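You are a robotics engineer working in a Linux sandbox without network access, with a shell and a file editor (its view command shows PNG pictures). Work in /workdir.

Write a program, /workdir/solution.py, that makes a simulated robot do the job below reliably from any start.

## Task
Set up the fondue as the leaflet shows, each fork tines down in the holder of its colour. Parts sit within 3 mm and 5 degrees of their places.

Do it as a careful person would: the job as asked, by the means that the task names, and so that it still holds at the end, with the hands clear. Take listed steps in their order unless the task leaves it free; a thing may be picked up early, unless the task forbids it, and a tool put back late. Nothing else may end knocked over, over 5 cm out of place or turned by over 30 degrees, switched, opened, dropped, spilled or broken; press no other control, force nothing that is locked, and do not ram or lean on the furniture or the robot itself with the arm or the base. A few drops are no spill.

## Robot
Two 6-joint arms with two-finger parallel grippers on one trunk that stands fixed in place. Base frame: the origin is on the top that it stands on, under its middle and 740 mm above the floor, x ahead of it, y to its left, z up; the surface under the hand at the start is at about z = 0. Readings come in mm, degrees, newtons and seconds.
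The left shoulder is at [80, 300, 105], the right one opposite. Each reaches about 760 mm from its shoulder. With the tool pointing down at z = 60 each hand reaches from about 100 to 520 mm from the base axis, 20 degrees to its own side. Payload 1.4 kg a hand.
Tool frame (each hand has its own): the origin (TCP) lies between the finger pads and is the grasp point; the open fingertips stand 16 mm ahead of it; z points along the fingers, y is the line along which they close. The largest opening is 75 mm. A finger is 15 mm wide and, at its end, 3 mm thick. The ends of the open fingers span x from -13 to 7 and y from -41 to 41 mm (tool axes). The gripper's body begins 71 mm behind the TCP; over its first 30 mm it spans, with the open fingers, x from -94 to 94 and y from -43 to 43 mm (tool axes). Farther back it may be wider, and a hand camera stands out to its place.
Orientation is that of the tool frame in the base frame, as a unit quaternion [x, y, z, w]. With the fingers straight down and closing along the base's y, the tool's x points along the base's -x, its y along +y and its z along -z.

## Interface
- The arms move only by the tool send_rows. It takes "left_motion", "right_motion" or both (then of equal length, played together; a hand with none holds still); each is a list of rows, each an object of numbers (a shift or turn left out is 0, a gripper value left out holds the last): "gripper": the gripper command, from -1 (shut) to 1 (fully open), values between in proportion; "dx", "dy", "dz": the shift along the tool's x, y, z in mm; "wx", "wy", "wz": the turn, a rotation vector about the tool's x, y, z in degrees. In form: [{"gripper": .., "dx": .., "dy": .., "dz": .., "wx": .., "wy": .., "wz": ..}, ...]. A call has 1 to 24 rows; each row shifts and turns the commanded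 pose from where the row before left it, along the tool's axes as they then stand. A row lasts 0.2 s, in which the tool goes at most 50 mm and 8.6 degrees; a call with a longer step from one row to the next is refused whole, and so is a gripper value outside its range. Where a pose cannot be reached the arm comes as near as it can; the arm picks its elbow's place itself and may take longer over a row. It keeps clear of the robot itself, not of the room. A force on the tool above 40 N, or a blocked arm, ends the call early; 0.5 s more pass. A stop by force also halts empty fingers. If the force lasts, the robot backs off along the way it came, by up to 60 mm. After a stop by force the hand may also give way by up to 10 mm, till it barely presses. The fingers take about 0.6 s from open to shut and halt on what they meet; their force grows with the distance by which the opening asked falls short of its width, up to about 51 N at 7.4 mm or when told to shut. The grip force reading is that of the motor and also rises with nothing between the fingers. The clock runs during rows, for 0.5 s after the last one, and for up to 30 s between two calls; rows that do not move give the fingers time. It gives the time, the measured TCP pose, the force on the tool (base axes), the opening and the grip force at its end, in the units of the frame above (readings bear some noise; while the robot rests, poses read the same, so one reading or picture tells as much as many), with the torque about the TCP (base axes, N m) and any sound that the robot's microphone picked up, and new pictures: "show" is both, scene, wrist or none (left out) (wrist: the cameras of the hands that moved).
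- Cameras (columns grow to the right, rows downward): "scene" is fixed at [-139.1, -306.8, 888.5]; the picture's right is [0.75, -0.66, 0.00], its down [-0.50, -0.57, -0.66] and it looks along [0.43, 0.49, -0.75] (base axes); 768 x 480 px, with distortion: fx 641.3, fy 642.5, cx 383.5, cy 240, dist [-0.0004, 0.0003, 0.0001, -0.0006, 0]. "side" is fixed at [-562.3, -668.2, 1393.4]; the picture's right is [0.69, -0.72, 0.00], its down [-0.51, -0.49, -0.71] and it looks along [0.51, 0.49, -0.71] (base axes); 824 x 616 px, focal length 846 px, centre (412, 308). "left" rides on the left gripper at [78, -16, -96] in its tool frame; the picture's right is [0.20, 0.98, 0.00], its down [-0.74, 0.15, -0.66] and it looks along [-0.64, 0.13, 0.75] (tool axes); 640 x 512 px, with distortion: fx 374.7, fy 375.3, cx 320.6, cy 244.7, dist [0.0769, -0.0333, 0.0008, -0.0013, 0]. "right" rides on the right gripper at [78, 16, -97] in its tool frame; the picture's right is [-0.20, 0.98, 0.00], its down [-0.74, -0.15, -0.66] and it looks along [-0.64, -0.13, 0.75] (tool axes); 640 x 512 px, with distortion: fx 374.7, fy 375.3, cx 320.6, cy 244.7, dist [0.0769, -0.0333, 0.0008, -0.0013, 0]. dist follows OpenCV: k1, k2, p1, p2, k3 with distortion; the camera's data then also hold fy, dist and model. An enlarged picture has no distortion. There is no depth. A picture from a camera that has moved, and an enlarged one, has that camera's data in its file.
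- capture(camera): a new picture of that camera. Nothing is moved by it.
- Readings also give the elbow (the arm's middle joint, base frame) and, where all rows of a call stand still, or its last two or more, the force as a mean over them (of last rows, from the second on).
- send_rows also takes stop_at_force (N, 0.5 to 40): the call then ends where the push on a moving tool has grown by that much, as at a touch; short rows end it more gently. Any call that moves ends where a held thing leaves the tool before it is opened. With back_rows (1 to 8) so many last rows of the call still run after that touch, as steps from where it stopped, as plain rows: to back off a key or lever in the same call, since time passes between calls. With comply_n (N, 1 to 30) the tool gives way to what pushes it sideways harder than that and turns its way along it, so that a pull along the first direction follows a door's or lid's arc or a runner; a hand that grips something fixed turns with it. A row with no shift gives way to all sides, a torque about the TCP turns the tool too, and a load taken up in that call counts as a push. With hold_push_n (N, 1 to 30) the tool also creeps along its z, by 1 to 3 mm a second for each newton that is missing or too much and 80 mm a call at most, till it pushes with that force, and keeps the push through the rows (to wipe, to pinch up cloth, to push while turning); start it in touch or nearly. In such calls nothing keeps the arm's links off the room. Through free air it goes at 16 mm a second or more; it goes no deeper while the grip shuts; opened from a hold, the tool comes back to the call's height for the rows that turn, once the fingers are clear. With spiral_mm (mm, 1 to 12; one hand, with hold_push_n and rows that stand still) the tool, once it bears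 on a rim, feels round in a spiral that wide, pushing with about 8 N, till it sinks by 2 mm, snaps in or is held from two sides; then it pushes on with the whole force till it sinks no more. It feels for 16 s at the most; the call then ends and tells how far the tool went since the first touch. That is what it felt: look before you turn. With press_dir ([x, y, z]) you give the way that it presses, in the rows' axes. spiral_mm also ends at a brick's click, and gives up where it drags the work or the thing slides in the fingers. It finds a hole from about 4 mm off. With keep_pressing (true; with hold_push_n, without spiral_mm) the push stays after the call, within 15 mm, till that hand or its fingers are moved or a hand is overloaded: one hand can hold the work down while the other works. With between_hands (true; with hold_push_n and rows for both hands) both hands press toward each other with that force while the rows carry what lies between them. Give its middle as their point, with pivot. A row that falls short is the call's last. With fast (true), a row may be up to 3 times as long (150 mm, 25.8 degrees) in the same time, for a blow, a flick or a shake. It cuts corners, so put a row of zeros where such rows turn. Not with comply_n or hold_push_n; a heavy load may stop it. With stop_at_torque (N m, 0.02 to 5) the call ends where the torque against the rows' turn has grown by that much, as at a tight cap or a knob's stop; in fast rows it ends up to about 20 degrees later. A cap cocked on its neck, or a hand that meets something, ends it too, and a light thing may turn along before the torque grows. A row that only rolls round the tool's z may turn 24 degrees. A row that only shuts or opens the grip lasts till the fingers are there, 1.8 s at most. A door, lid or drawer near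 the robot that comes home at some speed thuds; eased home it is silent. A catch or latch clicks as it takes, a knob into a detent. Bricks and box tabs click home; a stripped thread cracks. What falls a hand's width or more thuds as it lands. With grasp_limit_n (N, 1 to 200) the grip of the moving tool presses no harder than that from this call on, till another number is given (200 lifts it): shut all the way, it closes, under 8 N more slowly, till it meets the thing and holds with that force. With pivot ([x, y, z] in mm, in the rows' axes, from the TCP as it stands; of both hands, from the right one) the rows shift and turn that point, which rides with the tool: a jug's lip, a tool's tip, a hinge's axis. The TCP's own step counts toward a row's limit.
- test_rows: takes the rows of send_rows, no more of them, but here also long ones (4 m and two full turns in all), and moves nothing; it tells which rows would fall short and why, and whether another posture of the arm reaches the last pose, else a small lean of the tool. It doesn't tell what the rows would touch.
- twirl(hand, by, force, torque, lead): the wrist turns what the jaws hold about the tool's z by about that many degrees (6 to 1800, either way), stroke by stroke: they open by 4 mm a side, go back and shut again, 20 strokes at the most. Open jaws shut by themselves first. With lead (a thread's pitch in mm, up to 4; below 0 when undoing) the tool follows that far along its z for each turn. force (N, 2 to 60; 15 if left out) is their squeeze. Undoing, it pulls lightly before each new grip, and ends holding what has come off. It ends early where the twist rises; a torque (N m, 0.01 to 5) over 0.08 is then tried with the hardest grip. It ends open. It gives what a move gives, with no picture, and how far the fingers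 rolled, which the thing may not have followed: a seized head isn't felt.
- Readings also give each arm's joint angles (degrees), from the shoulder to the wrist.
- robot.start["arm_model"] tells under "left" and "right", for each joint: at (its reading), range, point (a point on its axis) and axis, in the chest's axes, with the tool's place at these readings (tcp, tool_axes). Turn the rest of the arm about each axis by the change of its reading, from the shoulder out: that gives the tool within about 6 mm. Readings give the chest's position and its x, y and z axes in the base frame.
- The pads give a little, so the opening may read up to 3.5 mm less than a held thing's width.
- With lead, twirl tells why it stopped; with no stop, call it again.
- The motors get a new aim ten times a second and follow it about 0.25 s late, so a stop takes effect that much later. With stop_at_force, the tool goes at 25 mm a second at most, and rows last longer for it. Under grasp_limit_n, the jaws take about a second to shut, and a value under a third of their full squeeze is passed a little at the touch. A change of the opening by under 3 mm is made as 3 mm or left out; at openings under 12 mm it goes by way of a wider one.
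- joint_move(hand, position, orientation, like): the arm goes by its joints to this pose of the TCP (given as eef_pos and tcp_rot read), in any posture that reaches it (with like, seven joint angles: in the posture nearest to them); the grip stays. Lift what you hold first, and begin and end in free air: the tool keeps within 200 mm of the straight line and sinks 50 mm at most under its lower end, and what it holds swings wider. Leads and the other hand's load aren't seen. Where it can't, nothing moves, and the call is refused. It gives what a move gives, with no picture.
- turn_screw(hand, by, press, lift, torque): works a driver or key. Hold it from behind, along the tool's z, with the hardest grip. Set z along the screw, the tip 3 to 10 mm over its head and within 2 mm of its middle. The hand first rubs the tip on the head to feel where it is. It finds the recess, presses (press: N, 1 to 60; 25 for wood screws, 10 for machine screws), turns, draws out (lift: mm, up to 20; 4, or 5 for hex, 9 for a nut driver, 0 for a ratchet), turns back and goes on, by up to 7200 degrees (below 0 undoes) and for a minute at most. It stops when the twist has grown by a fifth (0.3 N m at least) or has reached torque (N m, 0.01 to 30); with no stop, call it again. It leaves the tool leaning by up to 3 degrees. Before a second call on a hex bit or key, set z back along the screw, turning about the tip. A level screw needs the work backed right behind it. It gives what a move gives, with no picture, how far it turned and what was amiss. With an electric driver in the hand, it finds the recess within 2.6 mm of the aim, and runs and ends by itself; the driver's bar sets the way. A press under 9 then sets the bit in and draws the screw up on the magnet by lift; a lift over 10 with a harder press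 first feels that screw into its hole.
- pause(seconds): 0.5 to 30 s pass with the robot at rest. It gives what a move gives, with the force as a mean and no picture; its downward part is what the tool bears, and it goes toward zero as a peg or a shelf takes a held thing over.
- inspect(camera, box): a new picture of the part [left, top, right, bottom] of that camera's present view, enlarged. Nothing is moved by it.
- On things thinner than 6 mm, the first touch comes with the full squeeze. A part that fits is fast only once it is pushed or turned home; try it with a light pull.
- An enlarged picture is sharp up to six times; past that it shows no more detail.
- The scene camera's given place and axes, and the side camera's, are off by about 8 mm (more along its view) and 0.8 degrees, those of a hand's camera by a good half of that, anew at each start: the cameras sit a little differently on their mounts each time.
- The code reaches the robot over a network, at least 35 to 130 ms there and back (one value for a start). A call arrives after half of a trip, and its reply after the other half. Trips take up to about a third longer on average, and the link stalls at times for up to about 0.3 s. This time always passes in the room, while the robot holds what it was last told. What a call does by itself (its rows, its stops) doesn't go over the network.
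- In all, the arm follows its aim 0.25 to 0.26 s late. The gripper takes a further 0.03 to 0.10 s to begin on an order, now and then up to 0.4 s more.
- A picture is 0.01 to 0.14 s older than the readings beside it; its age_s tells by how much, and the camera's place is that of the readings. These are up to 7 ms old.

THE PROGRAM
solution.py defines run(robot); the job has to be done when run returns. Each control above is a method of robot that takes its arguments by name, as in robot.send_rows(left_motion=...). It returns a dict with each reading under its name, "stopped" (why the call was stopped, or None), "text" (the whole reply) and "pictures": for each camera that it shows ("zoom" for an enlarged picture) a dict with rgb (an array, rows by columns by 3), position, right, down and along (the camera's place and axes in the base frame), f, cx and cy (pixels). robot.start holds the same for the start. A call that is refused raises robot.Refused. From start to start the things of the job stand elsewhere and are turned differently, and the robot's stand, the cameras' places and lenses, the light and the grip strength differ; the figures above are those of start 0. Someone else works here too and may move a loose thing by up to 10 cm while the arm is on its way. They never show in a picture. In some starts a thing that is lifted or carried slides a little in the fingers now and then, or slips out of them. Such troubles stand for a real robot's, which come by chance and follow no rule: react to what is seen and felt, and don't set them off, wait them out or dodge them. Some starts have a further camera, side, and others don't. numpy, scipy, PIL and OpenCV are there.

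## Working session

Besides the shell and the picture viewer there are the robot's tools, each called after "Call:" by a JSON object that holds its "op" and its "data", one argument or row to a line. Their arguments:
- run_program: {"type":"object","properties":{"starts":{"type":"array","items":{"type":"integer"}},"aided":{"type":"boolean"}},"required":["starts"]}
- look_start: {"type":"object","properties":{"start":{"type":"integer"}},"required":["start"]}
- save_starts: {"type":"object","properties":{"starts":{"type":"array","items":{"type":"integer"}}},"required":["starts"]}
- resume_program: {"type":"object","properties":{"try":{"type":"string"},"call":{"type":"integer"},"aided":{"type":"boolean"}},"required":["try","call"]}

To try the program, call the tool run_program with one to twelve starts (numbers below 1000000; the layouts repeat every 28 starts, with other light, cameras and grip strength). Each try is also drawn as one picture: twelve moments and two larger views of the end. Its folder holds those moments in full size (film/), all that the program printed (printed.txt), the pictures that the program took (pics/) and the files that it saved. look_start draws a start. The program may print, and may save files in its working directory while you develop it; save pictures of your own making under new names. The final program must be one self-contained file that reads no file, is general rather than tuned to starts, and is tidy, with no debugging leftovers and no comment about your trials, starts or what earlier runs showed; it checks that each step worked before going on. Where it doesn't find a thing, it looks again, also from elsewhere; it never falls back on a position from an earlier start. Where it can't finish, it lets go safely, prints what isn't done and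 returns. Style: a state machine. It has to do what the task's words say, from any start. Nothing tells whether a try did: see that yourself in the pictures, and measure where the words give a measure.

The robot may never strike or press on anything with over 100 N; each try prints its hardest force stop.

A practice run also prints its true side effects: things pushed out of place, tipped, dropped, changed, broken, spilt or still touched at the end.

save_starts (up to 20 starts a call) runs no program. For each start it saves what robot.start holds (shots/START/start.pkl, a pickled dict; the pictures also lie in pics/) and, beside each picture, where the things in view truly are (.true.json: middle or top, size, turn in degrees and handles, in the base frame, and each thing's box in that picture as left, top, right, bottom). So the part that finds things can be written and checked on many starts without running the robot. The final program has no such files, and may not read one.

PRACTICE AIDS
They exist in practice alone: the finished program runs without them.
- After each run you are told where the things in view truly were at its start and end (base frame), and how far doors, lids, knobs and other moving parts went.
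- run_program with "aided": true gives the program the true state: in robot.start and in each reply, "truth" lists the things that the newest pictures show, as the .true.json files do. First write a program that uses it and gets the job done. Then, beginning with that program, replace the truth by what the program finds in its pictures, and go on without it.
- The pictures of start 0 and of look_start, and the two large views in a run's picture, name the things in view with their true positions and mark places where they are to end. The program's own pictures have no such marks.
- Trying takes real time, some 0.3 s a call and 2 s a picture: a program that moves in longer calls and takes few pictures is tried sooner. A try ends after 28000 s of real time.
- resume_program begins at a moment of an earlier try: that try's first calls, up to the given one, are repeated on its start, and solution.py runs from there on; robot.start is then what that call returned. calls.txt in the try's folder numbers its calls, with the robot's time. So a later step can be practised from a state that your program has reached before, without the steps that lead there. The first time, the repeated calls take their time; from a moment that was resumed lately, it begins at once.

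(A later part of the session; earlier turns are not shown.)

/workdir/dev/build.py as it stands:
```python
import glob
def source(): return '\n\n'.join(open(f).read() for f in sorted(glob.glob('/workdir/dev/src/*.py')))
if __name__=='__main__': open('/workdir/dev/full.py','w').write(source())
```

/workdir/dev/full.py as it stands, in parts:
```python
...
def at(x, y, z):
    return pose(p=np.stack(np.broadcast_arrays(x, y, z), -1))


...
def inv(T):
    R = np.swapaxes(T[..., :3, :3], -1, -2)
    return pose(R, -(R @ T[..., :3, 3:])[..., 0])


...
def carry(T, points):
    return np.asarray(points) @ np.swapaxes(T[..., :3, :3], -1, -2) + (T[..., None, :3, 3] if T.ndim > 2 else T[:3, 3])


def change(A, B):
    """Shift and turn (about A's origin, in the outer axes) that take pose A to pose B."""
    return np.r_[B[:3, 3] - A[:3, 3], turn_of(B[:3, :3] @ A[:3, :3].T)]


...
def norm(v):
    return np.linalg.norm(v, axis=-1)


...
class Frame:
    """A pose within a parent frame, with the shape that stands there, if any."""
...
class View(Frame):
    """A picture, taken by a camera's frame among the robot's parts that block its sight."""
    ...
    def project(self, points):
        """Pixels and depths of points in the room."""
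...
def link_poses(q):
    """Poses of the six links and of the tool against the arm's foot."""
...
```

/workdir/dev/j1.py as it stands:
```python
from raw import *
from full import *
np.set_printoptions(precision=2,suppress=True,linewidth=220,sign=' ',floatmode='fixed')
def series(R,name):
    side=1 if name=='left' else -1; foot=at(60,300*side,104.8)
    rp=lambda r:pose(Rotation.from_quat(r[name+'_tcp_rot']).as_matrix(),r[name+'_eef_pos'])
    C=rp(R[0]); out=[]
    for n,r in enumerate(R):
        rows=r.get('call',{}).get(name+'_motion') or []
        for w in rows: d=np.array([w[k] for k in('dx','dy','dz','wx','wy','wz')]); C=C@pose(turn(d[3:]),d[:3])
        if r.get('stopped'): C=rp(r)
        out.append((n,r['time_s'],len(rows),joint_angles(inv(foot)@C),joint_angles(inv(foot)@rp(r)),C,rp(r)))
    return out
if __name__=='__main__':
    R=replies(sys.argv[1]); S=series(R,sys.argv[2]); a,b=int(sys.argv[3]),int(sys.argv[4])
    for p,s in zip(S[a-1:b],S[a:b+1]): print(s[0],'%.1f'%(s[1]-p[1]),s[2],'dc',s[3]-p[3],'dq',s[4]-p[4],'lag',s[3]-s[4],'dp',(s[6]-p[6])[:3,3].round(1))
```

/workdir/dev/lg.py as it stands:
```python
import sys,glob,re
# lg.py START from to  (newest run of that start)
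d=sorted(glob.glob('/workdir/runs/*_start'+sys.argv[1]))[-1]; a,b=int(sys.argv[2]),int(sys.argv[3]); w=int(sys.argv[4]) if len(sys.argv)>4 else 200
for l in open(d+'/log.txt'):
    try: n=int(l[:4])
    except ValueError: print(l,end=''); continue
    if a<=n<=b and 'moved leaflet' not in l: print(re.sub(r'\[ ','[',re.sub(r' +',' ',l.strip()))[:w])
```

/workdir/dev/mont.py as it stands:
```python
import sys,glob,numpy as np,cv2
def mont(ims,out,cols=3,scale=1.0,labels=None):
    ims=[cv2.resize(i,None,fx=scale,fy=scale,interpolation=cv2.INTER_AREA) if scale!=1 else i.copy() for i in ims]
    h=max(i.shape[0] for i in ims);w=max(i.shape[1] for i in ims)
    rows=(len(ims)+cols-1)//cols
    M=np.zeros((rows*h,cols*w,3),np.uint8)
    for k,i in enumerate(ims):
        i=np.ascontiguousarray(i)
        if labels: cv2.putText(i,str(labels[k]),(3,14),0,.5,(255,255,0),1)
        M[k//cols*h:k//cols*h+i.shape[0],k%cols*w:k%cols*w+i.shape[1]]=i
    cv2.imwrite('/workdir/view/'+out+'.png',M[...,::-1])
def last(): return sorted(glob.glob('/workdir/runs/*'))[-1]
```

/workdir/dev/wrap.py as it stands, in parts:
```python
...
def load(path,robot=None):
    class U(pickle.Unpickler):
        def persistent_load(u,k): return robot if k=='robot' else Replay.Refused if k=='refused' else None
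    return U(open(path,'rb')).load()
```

```bash
cd /workdir/dev/src; cat k_job.py; cat ../wrap.py
```

```text
# ---------------------------------------------------------------- taking hold of things and putting them down

class Hands(Planner):
    TOUCH = 18                                          # N; more than the joints' friction shows
    SURE = 0.45                                         # mm; the doubt that is borne about a thing against its seat
    CLOSING = np.array([1.5, 1.5, 1.5, 2, 2, 2])        # how far a thing moves as fingers shut or open on it
    SLIDING = np.array([1.2, 0.1, 1.2, 0.3, 2, 0.7])    # how far it may creep in them, in the tool's axes

    def doubt_grip(self, arm, sigmas):
        reach = lever(arm.held.T[:3, 3] - (0, 0, 10))
        self.belief.loosen(arm.held.slots, reach @ np.diag(sigmas ** 2.0) @ reach.T)

    @staticmethod
    def gripping(arm):
        return max(arm.grip.width - 7, 0.8) < arm.gap < arm.grip.width + 4

    def lose(self, arm):
        """Notes that what an arm held has fallen."""
        thing, arm.held = arm.held, None
        self.belief.hand_over(thing, None)
        arm.bear(None)
        thing.T = at(*carry(thing.world, thing.shape.middle)[:2], 0) @ thing.at_rest
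        thing.missing = thing.fallen = True

    def check_held(self, arm, witness=None):
        """Looks how a thing sits in the hand."""
        thing = arm.held
        for sigmas in (self.SLIDING, 4 * self.CLOSING):
            if not self.gripping(arm):
                break
            self.doubt_grip(arm, sigmas)
            if sum(thing in self.look(each) for each in (arm, witness) if each):
                return
        raise Setback(f"the {thing.name} is not in the hand as it should be")

    def grasp(self, arm, thing, grip):
        """Brings the open fingers round a thing and shuts them; gives False if it turns out to lie elsewhere."""
        def aim(distance):
            return thing.world @ withdrawn(grip, distance)

        arm.rest(3, grip.opening)
        planned = aim(0)
        self.go(arm, arm.angles(aim(grip.depth + HOVER)))
        for distance, within in ((grip.depth + 5, 1.5), (3, 1.2), (0, 0.9)):
            if thing not in self.look(arm) and distance:
                thing.missing = thing.parent is None
                raise Setback(f"the {thing.name} is not where it was")
            if apart(planned, aim(0), 30) > 15:
                return False
            arm.settle(aim(distance), np.array([0, 0, 12]), within, stop_at_force=self.TOUCH)
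        arm.rest(4, 0)
        arm.grip = grip
        if not self.gripping(arm):
            arm.rest(3, grip.opening)
            self.belief.loosen(thing.slots, 3 * self.CLOSING)
            raise Setback(f"the fingers missed the {thing.name}")
        arm.held = thing
        self.belief.hand_over(thing, arm.tool)
        self.doubt_grip(arm, self.CLOSING)
        return True

    def withdraw(self, arm, thing, grip, gap):
        """Opens the fingers to a gap and draws them off a thing."""
        arm.rest(4, gap)
        arm.held = None
        arm.rebase()
        arm.draw_off(thing.world[:3, :3] @ grip.out * (grip.depth + HOVER))

    def vagueness(self, thing):
        """By how many mm a thing may stand elsewhere across its support than is believed."""
        return np.sqrt(np.linalg.eigvalsh(self.belief.doubt(thing, thing.support)[:2, :2]).max())

    def witness(self, arm):
        """Brings the other hand's camera to where it sees the held thing over its seat from the side, if it can."""
        other, thing = self.other(arm), arm.held
        foot = thing.world[:3, 3]
        across = unit(np.cross(arm.camera.world[:3, 3] - foot, UP))
        spots = np.vstack([carry(each.world, each.shape.surface[::3]) for each in (thing, self.slate)]) + UP
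        weights = np.exp(-norm(spots - foot) / 60)
        q, _ = self.vantage(other, spots, weights, 300, lambda eyes: 0.3 + np.abs(unit(eyes - foot) @ across), 80)
        if q is None:
            return None
        if other.gap > 15:
            other.rest(3, 10)
        self.go(other, q)
        self.look(other)
        return other

    def put(self, arm, goal, depth, parent):
        """Lowers what an arm holds into the pose that goal() gives, and leaves it there."""
        thing = arm.held

        def aim(height):
            return up(height) @ goal() @ inv(thing.T)

        def miss(height):
            return change(thing.world, up(height) @ goal())

        self.go(arm, arm.angles(aim(depth + HOVER)))
        planned = goal()
        self.check_held(arm)
        witness = self.witness(arm) if parent and self.vagueness(thing) > self.SURE else None
        if parent and parent.missing or apart(planned, goal(), 30) > 15:
            raise Setback("the slate is not where it was")
        for _ in range(4):
            arm.settle(aim(depth + 5), thing.T[:3, 3], 0.8 if parent else 2)
            self.check_held(arm, witness)
            if norm(miss(depth + 5)[:2]) < (1 if parent else 3) and norm(miss(depth + 5)[3:]) < (1.2 if parent else 2):
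                break
        for height in np.linspace(min(depth, 4 + depth / 1.2), 0, 2 + int(depth / 30)) if depth else (0,):
            arm.settle(aim(height), thing.T[:3, 3], 0.9, 3, pace=4, stop_at_force=self.TOUCH)
        self.check_held(arm, witness)
        if miss(0)[2] < -3 - 0.05 * depth:
            raise Setback(f"the {thing.name} does not go down")
        grip, resting = self.present_grip(arm), up(min(miss(0)[2], 0) - 1) @ arm.tool.world
        self.belief.hand_over(thing, parent)
        self.belief.loosen(thing.slots, self.CLOSING)
        arm.bear(None)
        arm.slide(resting, pace=4)
        self.withdraw(arm, thing, grip, min(grip.width + 12, FULL_GAP))

    def misfit(self, thing):
        """How far a thing is from sitting in its place, as a share of what is allowed."""
        lean = angle_between(thing.world[:3, 2], self.slate.world[:3, 2])
        errors = [change(seat, thing.world) for seat in (self.seat(thing), self.slate.world @ at(*thing.place))]
        spin = abs(wrap(errors[0][5], thing.period)) if thing.period > ROUND else 0
        return max(*(norm(error[:3]) / 3 for error in errors), lean / 5, spin / 5)

    def verify(self, arm, thing, allowed):
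        """Looks at a thing in its place, from elsewhere too till that is sure, and checks how it sits."""
        seen = thing.placed = False
        for attempt in range(4):
            if attempt:
                spots, last = carry(thing.world, thing.shape.surface[::4]) + 2 * UP, arm.camera.world[:3, 3]
                q, _ = self.vantage(arm, spots, np.ones(len(spots)), 260, lambda eyes: 1 - np.exp(-(norm(eyes - last) / 120) ** 2), 60)
                if q is None:
                    break
                self.belief.loosen(thing.slots, (attempt - 1) * self.CLOSING * (not seen))
                self.go(arm, q)
            seen |= thing in self.look(arm)
            if seen and self.vagueness(thing) < self.SURE:
                break
        if not seen:
            self.belief.hand_over(thing, None)
            thing.missing = thing.fallen = True
            raise Setback(f"the {thing.name} is not to be seen in its place")
        if self.misfit(thing) > allowed:
            raise Setback(f"the {thing.name} does not sit right")
        thing.placed = True


# ---------------------------------------------------------------- the job, as a state machine

class Job(Hands):
    """Each state is a method that gives the next one."""

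    MOST_SETBACKS = 8           # with any one thing

    def __init__(self, robot):
        super().__init__(robot)
        self.troubles = Setback, Stopped, robot.Refused
        self.setbacks = collections.Counter()
        self.thing = self.arm = self.spin = None
        self.awake = False

    def run(self):
        state = self.wake
        while state:
            try:
                state = state()
            except self.troubles as trouble:
                print(f"Setback in {state.__name__}: {trouble}")
                self.setbacks[self.thing] += 1
                state = None if state == self.give_up else self.recover if self.setbacks[self.thing] < self.MOST_SETBACKS else self.give_up

    def wake(self):
        for arm in self.arms:
            arm.swing([arm.aimed() - (0, 30, 0, 0, 0, 0)], 0.8)
        for arm in self.arms:
            self.park(arm)
            for turn_aside in (-25, 25, 0):
                if self.sight_fingers(arm):
                    break
                self.go(arm, arm.aimed() + (0, 0, 0, 0, turn_aside, 0))
        self.awake = True
        return self.survey

    def survey(self):
        self.look_for(self.things)
        return self.choose

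    def choose(self):
        due = next((thing for thing in (*self.stack, *self.forks) if not thing.placed), None)
        if due is None:
            return self.review
        in_the_way = [thing for thing in self.stack[self.stack.index(due):] if thing.parent is self.slate] if due in self.stack else []
        self.arm = arm = next((arm for arm in self.arms if arm.held), None)
        self.thing = thing = arm.held if arm else [due, *in_the_way][-1]
        if not self.look_for([self.slate, thing]):
            raise Setback(f"the {thing.name if thing.missing else 'slate'} can't be found")
        if thing.offset is None:
            self.slate.missing = True
            raise Setback("the holders' colours are not clear")
        if arm is None:
            return self.pick
        self.spin = self.best_seating(arm) if thing is due else None
        if self.spin is not None:
            return self.place
        if arm.grip.kind == "offer" and self.best_taking(self.other(arm), thing)[0] < np.inf:
            return self.hand_over
        return self.set_down

    def pick(self):
        thing = self.thing
        arm, grip = self.best_pick(thing, 3 * self.setbacks[thing])
        self.park(self.other(arm))
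        thing.origin, thing.placed, seated = thing.world, False, thing.parent is self.slate
        if self.grasp(arm, thing, grip):
            arm.bear(thing)
            arm.draw_off(UP * (HOVER + 15 + thing.depth * seated))
            self.check_held(arm)
        return self.choose

    def hand_over(self):
        giver, taker, fork = self.arm, self.other(self.arm), self.thing
        q, grip = self.best_meeting(giver, self.best_taking(taker, fork)[1])
        self.park(taker)
        self.go(giver, q)
        self.check_held(giver)
        if self.grasp(taker, fork, grip):
            giver.bear(None)
            taker.bear(fork)
            self.withdraw(giver, fork, giver.grip, giver.grip.opening)
            self.check_held(taker, giver)
            self.park(giver)
        return self.choose

    def set_down(self):
        arm, thing = self.arm, self.thing
        spot = self.best_spot(arm)
        self.park(self.other(arm))
        self.put(arm, lambda: spot, 0, None)
        if thing in self.look(arm) and thing in self.stack:
            self.belief.level(thing, None, 0)
        return self.choose

    def place(self):
        arm, thing = self.arm, self.thing
        self.park(self.other(arm))
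        self.put(arm, lambda: self.target(thing) @ self.spin, thing.depth, self.slate)
        self.verify(arm, thing, (1 if thing in self.forks else 0.7) + 0.1 * min(self.setbacks[thing], 3))
        return self.choose

    def review(self):
        outer = [*self.stack[:1:-1], *self.forks]
        for thing in outer:
            self.belief.loosen(thing.slots, self.CLOSING)
        self.park(self.arms[1])
        for self.thing in outer:
            if self.vagueness(self.thing) > 2 * self.SURE or self.misfit(self.thing) > 1:
                self.verify(self.arms[0], self.thing, 1 + 0.1 * min(self.setbacks[self.thing], 3))
        return self.finish

    def recover(self):
        if not self.awake:
            return self.wake
        for arm in self.arms:
            arm.rest(2)
            if arm.held and arm.gap < max(arm.grip.width - 10, 0.8):
                self.lose(arm)
            if arm.held:
                self.belief.hand_over(arm.held, arm.tool)
                arm.bear(arm.held)
            if self.room_to_move(arm, arm.aimed()[None])[0][0] < 10:
                rise = arm.held.depth + HOVER if arm.held else 40
                arm.swing([self.raised(arm, arm.aimed(), arm.tool.T[2, 3] + rise * share) for share in (0.3, 0.6, 1)], 0.3)
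        return self.choose

    def finish(self):
        for arm in self.arms:
            self.park(arm)
        print("The fondue is set up.")

    def give_up(self):
        print("Not done:", ", ".join(thing.name for thing in (*self.stack, *self.forks) if not thing.placed))
        for arm in self.arms:
            if arm.held:
                spot = self.best_spot(arm, False)
                self.put(arm, lambda: spot, 0, None)
            self.park(arm)


def run(robot):
    Job(robot).run()
"""Runs the job with a log (log.txt), overlays (ov/) and a record of all replies (rec.pkl)."""
import sys,os,pickle,traceback,time,types
import numpy as np, cv2
import build
M=types.ModuleType('fullsnap'); sys.modules['fullsnap']=M; SRC=open(os.environ['SRC']).read() if os.environ.get('SRC') else build.source(); open('full_used.py','w').write(SRC) if os.getcwd().startswith('/workdir/runs') else None
exec(compile(SRC,'/workdir/dev/full.py','exec'),M.__dict__); globals().update({k:v for k,v in M.__dict__.items() if not k.startswith('__')})
np.set_printoptions(precision=1,suppress=True,linewidth=200)
NAMES={'slate':'fondue slate','burner':'fondue burner','flame ring':'flame ring','stand':'pot stand','pot':'fondue pot','splash guard':'splash guard','lid':'fondue lid',**{c+' fork':c+' fondue fork' for c in COLOURS}}
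class Log:
    f=None; n=0; t=0
    @classmethod
    def w(c,*a): c.f.write('%4d %5.0f '%(c.n,c.t)+' '.join(map(str,a))+'\n'); c.f.flush()
def pack(r):
    r=dict(r)
    r['pictures']={k:{**p,'rgb':cv2.imencode('.png',p['rgb'],[cv2.IMWRITE_PNG_COMPRESSION,1])[1]} for k,p in r.get('pictures',{}).items()}; return r
def unpack(r):
    r=dict(r); r['pictures']={k:{**p,'rgb':cv2.imdecode(p['rgb'],1)} for k,p in r['pictures'].items()}; return r
class Rec:
    def __init__(s,robot,record=True):
        s.r=robot; s.start=robot.start; s.Refused=robot.Refused; s.last=robot.start; s.truth={t['name']:t for t in robot.start.get('truth') or []}; s.fresh=set(); s.out=open('rec.pkl','wb') if record else None
        if record: pickle.dump(pack(robot.start),s.out)
    def send_rows(s,**o):
        Log.n+=1
        try: r=s.r.send_rows(**o)
        except s.Refused as e:
            Log.w('REFUSED',e); s.out and pickle.dump(dict(refused=str(e)),s.out); raise
        s.last=r; Log.t=r['time_s']
        if s.out: pickle.dump({**pack(r),'call':o},s.out); s.out.flush()
        for t in r.get('truth') or []:
            old=s.truth.get(t['name']); held=[a for a in s.job.arms if a.held and NAMES[a.held.name]==t['name']]
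            if not held and old and (norm(np.subtract(t['centre'],old['centre']))>1.9 or abs(t['tilt']-old['tilt'])>1.5): Log.w('   moved',t['name'],old['centre'],'->',t['centre'],'tilt',t['tilt'],'yaw',t['yaw'])
        s.truth.update({t['name']:t for t in r.get('truth') or []}); s.fresh={t['name'] for t in r.get('truth') or []}
        if r['stopped']: n='left' if 'left_motion' in o else 'right'; Log.w('STOPPED',n,r['stopped'],r[n+'_force'])
        if r.get('sound'): Log.w('SOUND',r['sound'])
        return r
def draw(view,things,seen,g=.8):
    im=np.ascontiguousarray((255*(view.rgb/255.)**g).astype('uint8'))
    for t in things:
        for p in Trace(view,t,things,6).pixels: cv2.circle(im,(int(p[0]*16),int(p[1]*16)),10,(0,255,255) if t in seen else (255,0,255),-1,cv2.LINE_AA,4)
    return im
fits=[]
_init=M.Fit.__init__
def init(s,view,thing,*a,**k): _init(s,view,thing,*a,**k); fits.append(s)
M.Fit.__init__=init
_settle=M.Arm.settle
def settle(s,goal,point,within,*a,**k):
    n=Log.n; e=_settle(s,goal,point,within,*a,**k); Log.w('   settle',s.name[0],Log.n-n,'err',e,'trim',s.trim,'F',np.array(s.robot.last[s.name+'_force'])); return e
M.Arm.settle=settle
class Dev(M.Job):
    pictures=True
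    def snap(s,name):
        if name in('choose','wake','recover'): return
        os.makedirs('snap',exist_ok=True)
        class P(pickle.Pickler):
            def persistent_id(p,o): return 'robot' if o is s.robot else 'refused' if o is s.robot.Refused else 'none' if isinstance(o,M.View) else None
        with open('snap/%04d_%s.pkl'%(Log.n,name),'wb') as f: P(f).dump(s.__dict__ if False else s)
    def __init__(s,robot): s.robot=robot; robot.job=s; super().__init__(robot)
    def view(s,arm,bl): s.lastview=super().view(arm,bl); return s.lastview
    def look(s,arm):
        fits.clear(); before={t:t.missing for t in s.things}; seen=super().look(arm); v=s.lastview; items=[]
        for t in s.things:
            f=[f for f in fits if f.thing is t and f.count>=8]
            if f and (t in(s.thing,s.slate) or t not in seen and f[-1].count>=20 or before[t]):
                items.append('%s%s %d/%.2f'%('' if t in seen else '!',t.name[:5],f[-1].count,f[-1].share)+(' %s'%f[-1].step if t is s.thing and not before[t] else '')+(' MISSING' if t.missing else ' found' if before[t] else ''))
        t=s.thing; T=s.robot.truth
        if t and NAMES[t.name] in s.robot.fresh: items.append('err %s tilt %.1f/%s'%(carry(t.world,(0,0,78.5 if t in s.forks else t.shape.high[2]/2))-T[NAMES[t.name]]['centre'],angle_between(t.world[:3,2],UP),T[NAMES[t.name]]['tilt']))
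        if 'fondue slate' in s.robot.fresh and s.slate in seen: items.append('serr %s'%(carry(s.slate.world,(0,0,34))-T['fondue slate']['centre']))
        Log.w('  look',arm.name[0],'gap %.1f'%arm.gap,'; '.join(items))
        if s.pictures:
            os.makedirs('ov',exist_ok=True); cv2.imwrite('ov/%04d.jpg'%Log.n,draw(v,s.standing(),seen)[...,::-1],[cv2.IMWRITE_JPEG_QUALITY,88])
        return seen
    def grasp(s,arm,thing,grip):
        T=thing.world@grip.pose; Log.w(' grasp',arm.name,thing.name,grip.kind,'tilt %.0f'%angle_between(T[:3,2],-UP),'at',T[:3,3],'q',arm.angles(T)); r=super().grasp(arm,thing,grip); Log.w(' grasped',r,'gap',arm.gap); return r
    def put(s,arm,goal,depth,parent):
        Log.w(' put',arm.name,arm.held.name,'at',goal()[:3,3],'q',arm.angles(goal()@inv(arm.held.T))); Log.goal=goal; return super().put(arm,goal,depth,parent)
    def withdraw(s,arm,thing,*a):
        if s.arm is arm and s.state!='hand_over': Log.w(' release: off goal',change(Log.goal(),thing.world),s.true_error(thing) if thing.parent else '')
        return super().withdraw(arm,thing,*a)
    def misfit(s,thing): r=super().misfit(thing); Log.w(' MISFIT',thing.name,'%.2f'%r,change(s.seat(thing),thing.world),'abs',(inv(s.slate.world)@thing.world)[:3,3]-thing.place,s.true_error(thing)); return r
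    def vagueness(s,thing): r=super().vagueness(thing); Log.w('  vague %.2f'%r); return r
    def true_error(s,thing):
        T=s.robot.truth; a,b=T.get(NAMES[thing.name]),T.get('fondue slate')
        if not(a and b and thing.offset): return ''
        return 'TRUE %s tilt %s'%(carry(inv(at(*b['centre'][:2],0)@rz(b['yaw'])),a['centre'])-thing.place-(0,0,78.5 if thing in s.forks else thing.shape.high[2]/2),a['tilt'])
for name in 'wake survey choose pick hand_over set_down place recover finish give_up review'.split():
    def make(name):
        def state(s):
            s.state=name; s.snap(name)
            if name!='choose': Log.w(name.upper(),s.thing.name if s.thing else '')
            try: return getattr(M.Job,name)(s)
            except s.troubles as e: Log.w('SETBACK',name,type(e).__name__,e); raise
        state.__name__=name; return state
    if hasattr(M.Job,name): setattr(Dev,name,make(name))
def run(robot):
    Log.f=open('log.txt','w'); Log.n=0
    R=Rec(robot)
    try: Dev(R).run()
    except Exception: Log.w(traceback.format_exc()); print('CRASH')
class Replay:
    class Refused(Exception): pass
    class End(BaseException): pass
    def __init__(s,d,until=10**9): s.f=open(d+'/rec.pkl','rb'); s.start=unpack(pickle.load(s.f)); s.n=0; s.until=until
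    def send_rows(s,**o):
        s.n+=1
        if s.n>s.until: raise s.End
        try: r=pickle.load(s.f)
        except EOFError: raise s.End
        if 'refused' in r: raise s.Refused(r['refused'])
        assert r['call'].keys()==o.keys(),('diverged',s.n,r['call'].keys(),o.keys())
        return unpack(r)

def load(path,robot=None):
    class U(pickle.Unpickler):
        def persistent_load(u,k): return robot if k=='robot' else Replay.Refused if k=='refused' else None
    return U(open(path,'rb')).load()
```

```bash
cd /workdir/dev; cat j5.py | head -60; cat ex6.py; cat rs.py; ls /workdir/runs | tr '\n' ' '; df -h /workdir | tail -1
```

```text
import pickle,numpy as np
from full import *
np.set_printoptions(precision=2,suppress=True,linewidth=220,sign=' ',floatmode='fixed')
D=pickle.load(open('j2.pkl','rb'))
A=[];B=[];C=[];T=[]
for key,L in D.items():
    for z,a,b in zip(L,L[1:],L[2:]):
        if np.abs(b['c']-z['c']).max()<1e-6 and b['gf']<5 and z['gf']<5:
            A.append(b['q']-a['q']); B.append((b['ja']-a['ja'])[[0,1,3,4,5,6]]); T.append(len(b['cs'])>0)
            P,Q=link_poses(a['q'])[6],link_poses(b['q'])[6]; C.append(change(P,Q))
A,B,C,T=map(np.array,(A,B,C,T))
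for m in(T,~T):
    print(m.sum(),'sd q',A[m].std(0),'sd ja',B[m].std(0),'cart',C[m].std(0),'median abs',np.median(np.abs(C[m]),0)); print(np.corrcoef(A[m].T,B[m].T)[:6,6:])
L=D['57','right']
for a in L[335:375]: print(a['n'],len(a['cs']),a['q']-L[335]['q'],a['ja'],link_poses(a['q'])[6][:3,3],a['F'])
"""close-ups with zoom of the fork heads, the holders and the pot"""
from wrap import *
import wrap as W
def run(robot):
    W.Log.f=open('log.txt','w'); R=W.Rec(robot,False); J=W.Dev(R); J.wake(); J.survey(); out=[]
    def shot(tag,spot,dist,liking,slant,half=50):
        spots=spot+circle(6,0,6)
        (q,_),arm=max(((J.vantage(a,spots,np.ones(6),dist,liking,slant),a) for a in J.arms),key=lambda e:e[0][1])
        if q is None: W.Log.w('none',tag); return
        J.park(J.other(arm)); J.go(arm,q); J.look(arm); v=J.lastview; p=v.project(spot[None])[0][0]
        z=robot.inspect(camera=arm.name,box=[int(p[0]-half),int(p[1]-half*.8),int(p[0]+half),int(p[1]+half*.8)])
        out.append(dict(tag=tag,zoom=z['pictures']['zoom'],pic=R.last['pictures'][arm.name],cam=v.world,things={t.name:t.world for t in J.things},truth=R.truth,text=z['text'])); pickle.dump(out,open('shots.pkl','wb'))
    f=J.forks[0]; head=lambda:carry(f.world,(0,0,12))
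    for d in((0,0,1),(1,0,1),(-1,0,1)):
        d=unit(np.array(d,float)); shot('head',head(),170,lambda e:np.exp(6*(unit(e-head())@d-1)),60)
    h=lambda:carry(J.slate.world,(*HOLDERS[1],HOLDER_TOP))
    shot('hole',h(),170,lambda e:np.exp(60*(unit(e-h())[:,2]-1)),10,40)
    shot('hole',h(),170,lambda e:np.exp(-((unit(e-h())[:,2]-.8)/.1)**2),50,40)
    pot=J.stack[3]
    shot('pot',carry(pot.world,(0,0,40)),260,lambda e:np.exp(-((unit(e-pot.world[:3,3])[:,2]-.5)/.15)**2),75,110)
"""resume(start,n): the job as it was at a snapshot, on a replay of the later calls. Set SRC for old code."""
import sys,os,glob,pickle
import wrap as W
from wrap import *
def rundir(start): return start if '/' in str(start) else sorted(glob.glob('/workdir/runs/%s_start%s'%(os.environ.get('RUN','*'),start)))[-1]
def snaps(start,state='*'): return [(int(os.path.basename(p)[:4]),os.path.basename(p)[5:-4]) for p in sorted(glob.glob(rundir(start)+'/snap/*_%s.pkl'%state))]
def resume(start,n,out=sys.stdout):
    d=rundir(start); P=W.Replay(d); R=W.Rec(P,False)
    for i in range(n):
        r=pickle.load(P.f); R.truth.update({t['name']:t for t in r.get('truth') or []})
    P.n=n; R.last=r; J=W.load(sorted(glob.glob(d+'/snap/%04d_*'%n))[-1],R); R.job=J; W.Log.f=out; W.Log.n=n; W.Dev.pictures=False
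    return J
003_start2 004_start0 005_start0 006_start0 007_start0 007_start2 007_start8 008_start1 008_start10 008_start14 008_start16 008_start20 008_start3 008_start5 008_start7 009_start0 010_start2 010_start3 010_start4 011_start44 011_start46 011_start51 011_start53 011_start54 011_start57 011_start59 011_start60 011_start61 011_start63 011_start66 011_start67 012_start44 012_start46 012_start51 012_start53 012_start54 012_start57 012_start59 012_start60 012_start61 012_start63 012_start66 012_start67 013_start0 /dev/vda        252G  4.9G   77G   6% /
```

```bash
cd /workdir/dev; cat raw.py; cat j2.py | head -40; python - <<'E'
import pickle
z=pickle.load(open('/workdir/runs/013_start0/shots.pkl','rb'))[0]
print(z['text']); print({k:v for k,v in z['zoom'].items() if k!='rgb'}); print({k:v for k,v in z['pic'].items() if k!='rgb'})
E
```

```text
import sys,pickle,glob,cv2,numpy as np
from mont import mont
def replies(start):
    d=start if '/' in start else sorted(glob.glob('/workdir/runs/*_start'+start))[-1]; f=open(d+'/rec.pkl','rb'); out=[]
    while True:
        try: out.append(pickle.load(f))
        except EOFError: return out
def pic(r): p=next(iter(r['pictures'].values())); return {**p,'rgb':cv2.imdecode(p['rgb'],1)}
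def crop(r,x,y,h,k):
    im=np.pad(pic(r)['rgb'],((h,h),(h,h),(0,0)))[y:y+2*h,x:x+2*h]; return (255*(cv2.resize(im,None,fx=k,fy=k,interpolation=cv2.INTER_CUBIC)/255.)**.7).astype('uint8')
"""collects per-call joint data of all runs into j2.pkl"""
from j1 import *
import glob
out={}
for d in sorted(glob.glob('/workdir/runs/012_start*')):
    R=[{k:v for k,v in r.items() if k!='pictures'} for r in replies(d)]
    for name in('left','right'):
        side=1 if name=='left' else -1; foot=at(60,300*side,104.8)
        rp=lambda r:pose(Rotation.from_quat(r[name+'_tcp_rot']).as_matrix(),r[name+'_eef_pos'])
        C=rp(R[0]); L=[]
        for n,r in enumerate(R):
            rows=r.get('call',{}).get(name+'_motion') or []; cs=[]
            for w in rows: x=np.array([w[k] for k in('dx','dy','dz','wx','wy','wz')]); C=C@pose(turn(x[3:]),x[:3]); cs.append(joint_angles(inv(foot)@C))
            if r.get('stopped'): C=rp(r)
            L.append(dict(n=n,t=r['time_s'],cs=np.array(cs),c=joint_angles(inv(foot)@C),q=joint_angles(inv(foot)@rp(r)),ja=np.array(r[name+'_joint angles']),gap=r[name+'_finger_gap'],gf=r[name+'_gripper_force'],F=np.array(r[name+'_force']),M=np.array(r[name+'_torque']),slow='stop_at_force' in r.get('call',{})))
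        out[d[-2:],name]=L
pickle.dump(out,open('j2.pkl','wb'))
6.44 times; it has an f, cx and cy of its own
{'position': array([446.7,  57.7, 218.6]), 'right': array([-0.9812, -0.1929, -0.0109]), 'down': array([-0.1798,  0.8911,  0.4167]), 'along': array([-0.0707,  0.4108, -0.909 ]), 'f': 2413.0, 'cx': 285.2, 'cy': 1163.0, 'age_s': 0.078}
{'position': array([446.7,  57.7, 218.7]), 'right': array([-0.9812, -0.1929, -0.011 ]), 'down': array([-0.1799,  0.8911,  0.4167]), 'along': array([-0.0706,  0.4108, -0.909 ]), 'f': 374.7, 'cx': 320.6, 'cy': 244.7, 'fy': 375.3, 'dist': array([ 0.0769, -0.0333,  0.0008, -0.0013,  0.    ]), 'model': 'radial', 'age_s': 0.092}
```

```bash
cd /workdir/dev; python lg.py 59 690 735 200; python lg.py 66 505 530 200
```

```text
690 1149 look l gap 10.1 !slate 49/0.61; yello 61/0.90 [-2.4 -0.4 -0.7 -0.2 0.9 0.9]; err [-11.8 11.1 -0.3] tilt 1.3/1
691 1150 look r gap 9.7 slate 220/0.83; !flame 89/0.58; yello 30/0.97 [0.9 0.3 0.4 0.1 -0.2 0.2]; err [-11. 11.2 0.1] tilt 1.2/1; serr [-13.6 12.9 0.3]
691 1150 SETBACK place Setback the yellow fork does not go down
691 1150 RECOVER yellow fork
694 1155 PLACE yellow fork
696 1163 put left yellow fork at [416.1 157.3 14.7] q [-44.6 3.5 154.9 -66.5 -56.3 -1.2]
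698 1164 look l gap 10.1 yello 80/0.90 [-1.8 -1.5 0.4 -0.7 0.8 -0.5]; err [-13.7 11.6 1.1] tilt 1.8/4
698 1164 vague 3.22
701 1175 look r gap 9.7 slate 257/0.83; !flame 83/0.52; err [-13.8 10.7 0.6] tilt 1.8/4; serr [-13.5 12.8 0.2]
705 1179 settle l 4 err [-1.1 1.8 -2. 0.7 0.9 -0.2] trim [-4.4 0.6 -8.7 2. 1.8 -0.4] F [-0.6 2.2 1.7]
706 1180 look l gap 10.1 yello 70/0.81 [-0.8 -0.3 -0.7 -0.2 0.7 -0.4]; err [-14.1 11.2 -0.1] tilt 0.7/5
707 1182 look r gap 9.7 slate 259/0.85; !flame 82/0.51; !blue 36/0.58; err [-14.3 11.1 -0.2] tilt 0.7/5; serr [-13.5 12.8 0.2]
711 1185 settle l 4 err [-0.7 -0.1 -0.9 0.3 0.2 -0.1] trim [-3.8 -0.4 -10. 3. 2.4 -0.7] F [-3.3 3.9 0.3]
712 1186 look l gap 10.1 yello 59/0.88 [-0.8 -0.4 -0. -0.2 0.4 -0.3]; err [-13.8 11.2 0.1] tilt 0.5/6
713 1188 look r gap 9.7 slate 258/0.85; !flame 85/0.52; err [-13.6 11.2 0.2] tilt 0.4/6; serr [-13.5 12.7 0.2]
716 1191 settle l 3 err [1.5 -1.7 2. -0.9 -0.5 -0.1] trim [-2.8 -2. -4.6 1.3 1.2 -0.8] F [3.2 1.5 -4.8]
717 1193 moved blue fondue fork [394.0, 144.0, 92.0] -> [393.0, 142.0, 92.0] tilt 5 yaw -103.0
719 1195 settle l 3 err [-0.6 -0.4 -0.5 -0.2 0.1 -0.1] trim [-3.6 -1.2 -6.9 0.8 1.1 -0.9] F [1.2 -1.4 2.5]
722 1199 settle l 3 err [-0.8 1.1 -2.6 0.8 0.5 -0.1] trim [-7.2 -1. -10. 1.9 2.6 -1.1] F [7.1 -0.1 -2.9]
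723 1200 look l gap 10.1 slate 72/0.81; yello 57/0.79 [2.5 -0.3 -0.2 -0.1 -1.4 -0.1]; err [-16.3 10.2 -1.1] tilt 1.9/11; serr [-13.6 12.7 0.2]
724 1201 look r gap 9.7 slate 256/0.83; !flame 80/0.46; !yello 18/0.83 [5.4 2. 0.9 1. -2.4 0.2]; err [-16.3 10.1 -1.1] tilt 1.9/11; serr [-13.6 12.7 0.2]
725 1203 release: off goal [3. 0.1 1.8 -0.7 -1.8 0.2] TRUE [-3. 6. 3.] tilt 11
726 1204 moved blue fondue fork [393.0, 143.0, 92.0] -> [385.0, 145.0, 92.0] tilt 5 yaw -109.0
728 1208 look l gap 24.1 slate 79/0.86; !pot 53/0.68; !yello 59/0.46 [-1.1 5. -0.2 -0.7 -0.8 -0.1]; err [-33.3 20.1 70.9] tilt 1.9/104; serr [-13.6 12.7 0.2]
729 1213 moved blue fondue fork [385.0, 144.0, 92.0] -> [390.0, 140.0, 92.0] tilt 5 yaw -165.0
730 1214 look l gap 24.1 slate 290/0.87; !blue 62/0.21; !yello 51/0.41 [2.2 -3.8 0.2 4.4 0.5 0.3]; err [-33.3 20.1 70.9] tilt 1.9/104; serr [-13.6 12.7 0.2]
732 1220 look l gap 24.1 slate 178/0.89; !blue 49/0.14; !yello 47/0.26 [-1.7 1. -0.8 -0.9 -5.3 -0.2]; err [-33.2 20.1 70.9] tilt 1.9/104; serr [-13.5 12.7 0.3]
734 1225 look l gap 24.1 slate 234/0.84; !blue 45/0.20; !yello 44/0.34 [-0. -3.5 0.3 4.3 5.6 0.1]; err [-33.3 20.1 70.9] tilt 1.9/104; serr [-13.5 12.7 0.3]
734 1225 SETBACK place Setback the yellow fork is not to be seen in its place
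734 1225 RECOVER yellow fork
508 914 settle l 4 err [1. -2.1 -0.8 -0.3 -0.4 -0.1] trim [-1.2 3.1 -1.5 0.5 0.2 0.6] F [-5.1 1.8 -1.8]
509 915 look l gap 10.1 yello 78/0.82 [-3.1 -5.9 -0. -2.1 1.1 -0.8]; err [-12.6 11.2 0.3] tilt 2.4/1
510 916 look r gap 10.1 slate 167/0.86; !flame 62/0.56; !splas 55/0.75; err [-12.7 11.3 0.1] tilt 2.3/1; serr [-13.4 16.6 0.5]
514 920 settle l 4 err [0.2 -0.6 0.9 -0.4 0.1 -0.1] trim [-3.1 3.3 -2. 0.4 0.8 0.5] F [3.8 0. -0.2]
515 921 look l gap 10.1 yello 77/0.78 [-1. -2.1 0.2 -0.9 0.5 -0.5]; err [-12.9 10.1 0.2] tilt 0.7/4
516 923 look r gap 10.1 slate 157/0.82; !flame 62/0.52; !splas 54/0.72; err [-12.9 10.1 0.3] tilt 0.7/4; serr [-13.4 16.6 0.5]
518 925 settle l 2 err [0.4 -0.3 -0. 0.2 0.2 -0.2] trim [-2.5 3.4 -3.3 0.5 0.9 0.4] F [-0.8 -0.2 2.7]
521 929 settle l 3 err [0.4 -1.8 0.2 -0.3 0.1 -0.5] trim [-1.2 -0.2 -4.5 0.1 1. -0.5] F [-2.9 4. 0.9]
524 933 settle l 3 err [-2.1 -0.6 -1.6 -0.3 1. -0.3] trim [-3.2 -1.3 -10. -0.5 2.5 -1.5] F [3.2 1.7 1.9]
525 934 look l gap 10.4 !slate 32/0.59; yello 77/0.83 [-1.5 -3.5 -0.9 -1.1 0.3 -0.1]; err [-13.6 6. -0.4] tilt 1.0/6
526 935 look r gap 10.1 slate 114/0.81; !flame 67/0.60; !green 57/0.67; err [-13.5 6. -0.4] tilt 1.0/6; serr [-13.4 16.5 0.5]
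527 936 release: off goal [0.2 -1.9 1.2 -0.8 -0.7 0.4] TRUE [-9. 2. 2.] tilt 6
530 940 look l gap 24.5 slate 104/0.89; !blue 69/0.64; yello 118/0.80 [-1.4 2. 0.8 -0.3 0.5 0.1]; err [-13.8 6.1 3.1] tilt 0.7/7; serr [-12.8 14.7 0.6]
530 940 vague 2.94
```

```bash
cd /workdir/dev; grep -n "capture\|pause" ex*.py | head; cat > j6.py <<'E'
import pickle,numpy as np
from full import *
np.set_printoptions(precision=1,suppress=True,linewidth=220,sign=' ',floatmode='fixed')
D=pickle.load(open('j2.pkl','rb')); out={True:[],False:[]}
for key,L in D.items():
    for z,a,b in zip(L,L[1:],L[2:]):
        if b['slow'] and not a['slow'] and a['gf']>10:
            Ca,Cb,Pa,Pb=(link_poses(x)[6] for x in(a['c'],b['c'],a['q'],b['q']))
            fork=8<a['gap']<12; p=inv(Pa)[:3,:3]@(0,0,-115 if fork else -10); A=at(*p)
            d=change(Pa@A,Pb@A)-change(Ca@A,Cb@A); m=change(Ca@A,Cb@A)
            if m[2]<-4: out[fork].append(np.r_[norm(d[:2]),d[2],norm(d[3:5]),m[2]])
for k,v in out.items():
    v=np.array(v); print(k,len(v)); print(np.percentile(v,[10,50,75,90,97],axis=0))
E
python j6.py; python - <<'E'
import sys; sys.path.insert(0,'/workdir/dev')
from full import *
import pickle
for z in pickle.load(open('/workdir/runs/013_start0/shots.pkl','rb')):
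    cam=Frame(z['cam']); a,b=View(z['pic'],cam,[]),View(z['zoom'],cam,[])
    k=b.f[0]/a.f[0]; u,v=np.meshgrid(np.arange(640.),np.arange(512.))
    P=carry(cam.world,np.stack([(u-b.centre[0])/b.f[0],(v-b.centre[1])/b.f[1],np.ones_like(u)],-1)*200)
    px=a.project(P)[0].astype('f4'); A=cv2.remap(z['pic']['rgb'],px,None,cv2.INTER_CUBIC).mean(2).astype('f4'); B=cv2.GaussianBlur(z['zoom']['rgb'].mean(2).astype('f4'),(0,0),k*.6)
    W=np.eye(2,3,dtype='f4'); cc,W=cv2.findTransformECC(A,B,W,cv2.MOTION_AFFINE)
    print(z['tag'],'k %.1f cc %.3f'%(k,cc),'shift px(wide)',((W@(320,256,1))-(320,256))/k,W[:,:2].ravel().round(4),'at',px[256,320])
E
```

```text
ex1.py:14:    R.joints(T); R.pause()
ex1.py:19:        L.joints(G,grip=gap/37.5-1); L.pause()
ex1.py:20:        p=robot.capture(camera='right')['pictures']['right']
ex1.py:23:        w=robot.capture(camera='left')['pictures']['left']
ex2.py:27:        a=A[side]; a.joints(G); a.pause(1)
ex2.py:28:        p=robot.capture(camera=side)['pictures'][side]
True 43
[[  0.4  -0.3   0.1 -10.6]
 [  1.4   1.7   0.3  -9.7]
 [  2.1   2.9   0.4  -9.1]
 [  3.2   4.4   0.7  -8.7]
 [  4.3   5.6   1.7  -7.5]]
False 107
[[ 0.4 -0.4  0.1 -5.4]
 [ 1.1  0.5  0.2 -4.9]
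 [ 1.7  1.3  0.4 -4.7]
 [ 2.8  1.8  0.6 -4.4]
 [ 3.5  2.4  0.8 -4.3]]
head k 6.4 cc 0.988 shift px(wide) [ 0.38051849 -0.09233384] [0.9859 0.0032 0.0011 0.9796] at [325.9867  102.32371]
head k 6.4 cc 0.984 shift px(wide) [0.50466541 0.13131823] [0.9888 0.0034 0.0035 0.9812] at [340.02673 130.27795]
head k 6.4 cc 0.984 shift px(wide) [0.3178824  0.41977832] [0.9954 0.0094 0.0054 0.9936] at [304.99054 113.37768]
hole k 8.1 cc 0.998 shift px(wide) [0.27340497 0.2431442 ] [ 0.9943 -0.0106  0.0123  0.999 ] at [310.973    66.29073]
hole k 8.0 cc 0.992 shift px(wide) [0.29697427 0.22657821] [ 0.9974  0.0244 -0.0263  0.988 ] at [325.00772 120.22537]
pot k 2.9 cc 0.996 shift px(wide) [0.23976409 0.26348271] [ 9.990e-01  1.200e-03 -4.000e-04  9.987e-01] at [319.1649  152.99384]
```

```bash
cd /workdir/dev; cat > j7.py <<'E'
import pickle,numpy as np,collections
from full import *
np.set_printoptions(precision=2,suppress=True,linewidth=220,sign=' ',floatmode='fixed')
D=pickle.load(open('j2.pkl','rb')); out=collections.defaultdict(list); X=[]
for key,L in D.items():
    last=None
    for a,b in zip(L,L[1:]):
        Ca,Cb,Pa,Pb=(link_poses(x)[6] for x in(a['c'],b['c'],a['q'],b['q']))
        A=at(*inv(Pa)[:3,:3]@(0,0,-115)); m=change(Ca@A,Cb@A)
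        if norm(m)<1e-3: continue
        d=change(Pa@A,Pb@A)-m; down=m[2]<-6 and norm(m[:2])<4 and m[2]>-30
        free=b['gf']<5 and a['gf']<5
        if down and free: out[last].append(np.r_[norm(d[:2]),d[2],norm(d[3:5]),m[2],norm(m[:2]),np.abs((b['q']-b['c'])-(a['q']-a['c']))])
        if free and Pb[2,3]>-40: X.append(np.r_[b['c']-a['c'],a['q']-a['c'],b['q']-b['c'],b['slow']])
        last='down' if down else 'small' if norm(m[:3])<6 else 'other'
for k,v in out.items():
    v=np.array(v); print(k,len(v)); print(np.percentile(v,[50,75,90],axis=0))
X=np.array(X)
for j in range(6):
    print('joint',j)
    for lo,hi in((-99,-8),(-8,-3),(-3,-1.5),(-1.5,-.7),(-.7,-.2),(-.2,.2),(.2,.7),(.7,1.5),(1.5,3),(3,8),(8,99)):
        e=X[:,j]-X[:,6+j]; m=(e>lo)&(e<hi); print('  [%5.1f %5.1f] n %4d lag %5.2f sd %.2f moved %5.2f sd %.2f'%(lo,hi,m.sum(),X[m,12+j].mean(),X[m,12+j].std(),(e+X[:,12+j])[m].mean(),(e+X[:,12+j])[m].std()))
E
python j7.py
```

```text
small 141
[[  1.08   0.97   0.20 -13.15   0.67   0.07   0.18   0.23   0.31   0.10   0.09]
 [  1.81   1.81   0.33 -10.17   1.22   0.12   0.26   0.37   0.51   0.15   0.15]
 [  2.64   2.40   0.48  -8.78   1.79   0.19   0.42   0.53   0.81   0.22   0.24]]
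other 136
[[  1.80   0.32   0.42 -17.18   1.37   0.07   0.20   0.25   0.53   0.12   0.09]
 [  4.88   1.06   0.82 -16.73   2.02   0.12   0.33   0.45   0.96   0.21   0.21]
 [  6.08   1.75   1.27 -16.04   2.80   0.18   0.50   0.67   1.40   0.29   0.32]]
down 4
[[  1.58   0.54   0.24 -11.13   0.66   0.10   0.08   0.10   0.18   0.13   0.09]
 [  1.83   0.75   0.29  -9.09   0.94   0.13   0.10   0.17   0.22   0.21   0.11]
 [  2.02   0.79   0.29  -8.99   1.29   0.14   0.11   0.21   0.22   0.30   0.14]]
joint 0
  [-99.0  -8.0] n  301 lag  0.19 sd 1.34 moved -33.44 sd 18.96
  [ -8.0  -3.0] n   81 lag  0.52 sd 1.51 moved -4.56 sd 2.03
  [ -3.0  -1.5] n   41 lag  0.42 sd 1.32 moved -1.74 sd 1.33
  [ -1.5  -0.7] n   27 lag  0.05 sd 0.28 moved -1.07 sd 0.41
  [ -0.7  -0.2] n  123 lag  0.17 sd 0.40 moved -0.19 sd 0.41
  [ -0.2   0.2] n  371 lag -0.01 sd 0.15 moved -0.01 sd 0.14
  [  0.2   0.7] n  191 lag -0.15 sd 0.17 moved  0.22 sd 0.20
  [  0.7   1.5] n   38 lag  0.24 sd 1.65 moved  1.19 sd 1.65
  [  1.5   3.0] n   27 lag  0.04 sd 0.54 moved  2.34 sd 0.79
  [  3.0   8.0] n   73 lag -0.12 sd 0.82 moved  5.06 sd 1.85
  [  8.0  99.0] n  286 lag -0.09 sd 0.76 moved 30.08 sd 17.86
joint 1
  [-99.0  -8.0] n  283 lag  0.15 sd 1.12 moved -26.46 sd 14.45
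  [ -8.0  -3.0] n   94 lag  0.13 sd 2.37 moved -4.91 sd 2.56
  [ -3.0  -1.5] n   43 lag  0.22 sd 0.69 moved -1.99 sd 0.82
  [ -1.5  -0.7] n   70 lag  0.44 sd 0.53 moved -0.59 sd 0.55
  [ -0.7  -0.2] n  145 lag  0.17 sd 0.26 moved -0.24 sd 0.24
  [ -0.2   0.2] n  210 lag -0.01 sd 0.19 moved -0.01 sd 0.19
  [  0.2   0.7] n  169 lag -0.26 sd 0.21 moved  0.15 sd 0.21
  [  0.7   1.5] n  108 lag -0.33 sd 0.32 moved  0.66 sd 0.35
  [  1.5   3.0] n   54 lag -0.19 sd 0.48 moved  1.92 sd 0.70
  [  3.0   8.0] n  107 lag -0.13 sd 0.83 moved  5.17 sd 1.71
  [  8.0  99.0] n  280 lag -0.39 sd 1.50 moved 27.01 sd 16.19
joint 2
  [-99.0  -8.0] n  316 lag  0.60 sd 3.91 moved -20.26 sd 12.73
  [ -8.0  -3.0] n  143 lag  0.15 sd 0.53 moved -5.75 sd 1.48
  [ -3.0  -1.5] n   52 lag  0.35 sd 1.03 moved -1.89 sd 1.05
  [ -1.5  -0.7] n   54 lag  0.24 sd 0.48 moved -0.78 sd 0.52
  [ -0.7  -0.2] n  121 lag  0.23 sd 0.28 moved -0.16 sd 0.28
  [ -0.2   0.2] n  156 lag  0.04 sd 0.32 moved  0.03 sd 0.32
  [  0.2   0.7] n  136 lag -0.18 sd 0.33 moved  0.26 sd 0.32
  [  0.7   1.5] n   78 lag -0.32 sd 0.44 moved  0.66 sd 0.48
  [  1.5   3.0] n   87 lag  0.01 sd 1.22 moved  2.23 sd 1.24
  [  3.0   8.0] n  199 lag -0.15 sd 0.61 moved  4.81 sd 1.51
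  [  8.0  99.0] n  221 lag -0.24 sd 0.60 moved 20.08 sd 11.85
joint 3
  [-99.0  -8.0] n  202 lag  0.58 sd 1.55 moved -26.55 sd 17.87
  [ -8.0  -3.0] n  209 lag  0.80 sd 0.69 moved -4.09 sd 1.44
  [ -3.0  -1.5] n  132 lag  0.76 sd 0.48 moved -1.29 sd 0.72
  [ -1.5  -0.7] n  214 lag  0.63 sd 0.46 moved -0.45 sd 0.47
  [ -0.7  -0.2] n  127 lag  0.29 sd 0.31 moved -0.17 sd 0.28
  [ -0.2   0.2] n   46 lag  0.04 sd 0.30 moved  0.00 sd 0.28
  [  0.2   0.7] n   38 lag -0.30 sd 0.43 moved  0.16 sd 0.39
  [  0.7   1.5] n   46 lag -0.49 sd 0.62 moved  0.55 sd 0.67
  [  1.5   3.0] n   70 lag -0.64 sd 0.71 moved  1.55 sd 0.70
  [  3.0   8.0] n  163 lag -0.94 sd 1.54 moved  4.91 sd 2.22
  [  8.0  99.0] n  309 lag -1.54 sd 3.99 moved 22.43 sd 17.08
joint 4
  [-99.0  -8.0] n  257 lag  0.71 sd 0.80 moved -26.90 sd 14.92
  [ -8.0  -3.0] n   85 lag  0.64 sd 0.79 moved -4.46 sd 1.56
  [ -3.0  -1.5] n   36 lag  0.10 sd 1.87 moved -2.05 sd 1.98
  [ -1.5  -0.7] n   78 lag  0.57 sd 0.30 moved -0.39 sd 0.37
  [ -0.7  -0.2] n  218 lag  0.33 sd 0.25 moved -0.09 sd 0.21
  [ -0.2   0.2] n  199 lag  0.02 sd 0.23 moved  0.02 sd 0.20
  [  0.2   0.7] n  193 lag -0.31 sd 0.33 moved  0.11 sd 0.31
  [  0.7   1.5] n   78 lag -0.42 sd 0.66 moved  0.60 sd 0.70
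  [  1.5   3.0] n   43 lag -0.48 sd 0.35 moved  1.80 sd 0.62
  [  3.0   8.0] n   78 lag -0.49 sd 0.69 moved  4.68 sd 1.46
  [  8.0  99.0] n  297 lag -0.75 sd 1.33 moved 26.18 sd 14.10
joint 5
  [-99.0  -8.0] n  270 lag  1.08 sd 1.87 moved -48.96 sd 30.00
  [ -8.0  -3.0] n   45 lag  0.98 sd 1.23 moved -4.49 sd 1.99
  [ -3.0  -1.5] n   39 lag  0.75 sd 0.64 moved -1.51 sd 0.75
  [ -1.5  -0.7] n   36 lag  0.60 sd 0.45 moved -0.33 sd 0.51
  [ -0.7  -0.2] n  154 lag  0.34 sd 0.20 moved -0.06 sd 0.18
  [ -0.2   0.2] n  178 lag -0.00 sd 0.14 moved  0.00 sd 0.10
  [  0.2   0.7] n  205 lag -0.41 sd 0.17 moved  0.06 sd 0.12
  [  0.7   1.5] n  123 lag -0.55 sd 0.42 moved  0.33 sd 0.48
  [  1.5   3.0] n   24 lag -0.61 sd 0.26 moved  1.63 sd 0.50
  [  3.0   8.0] n   32 lag  0.18 sd 2.47 moved  5.39 sd 2.53
  [  8.0  99.0] n  311 lag -0.75 sd 0.80 moved 47.76 sd 27.34
```

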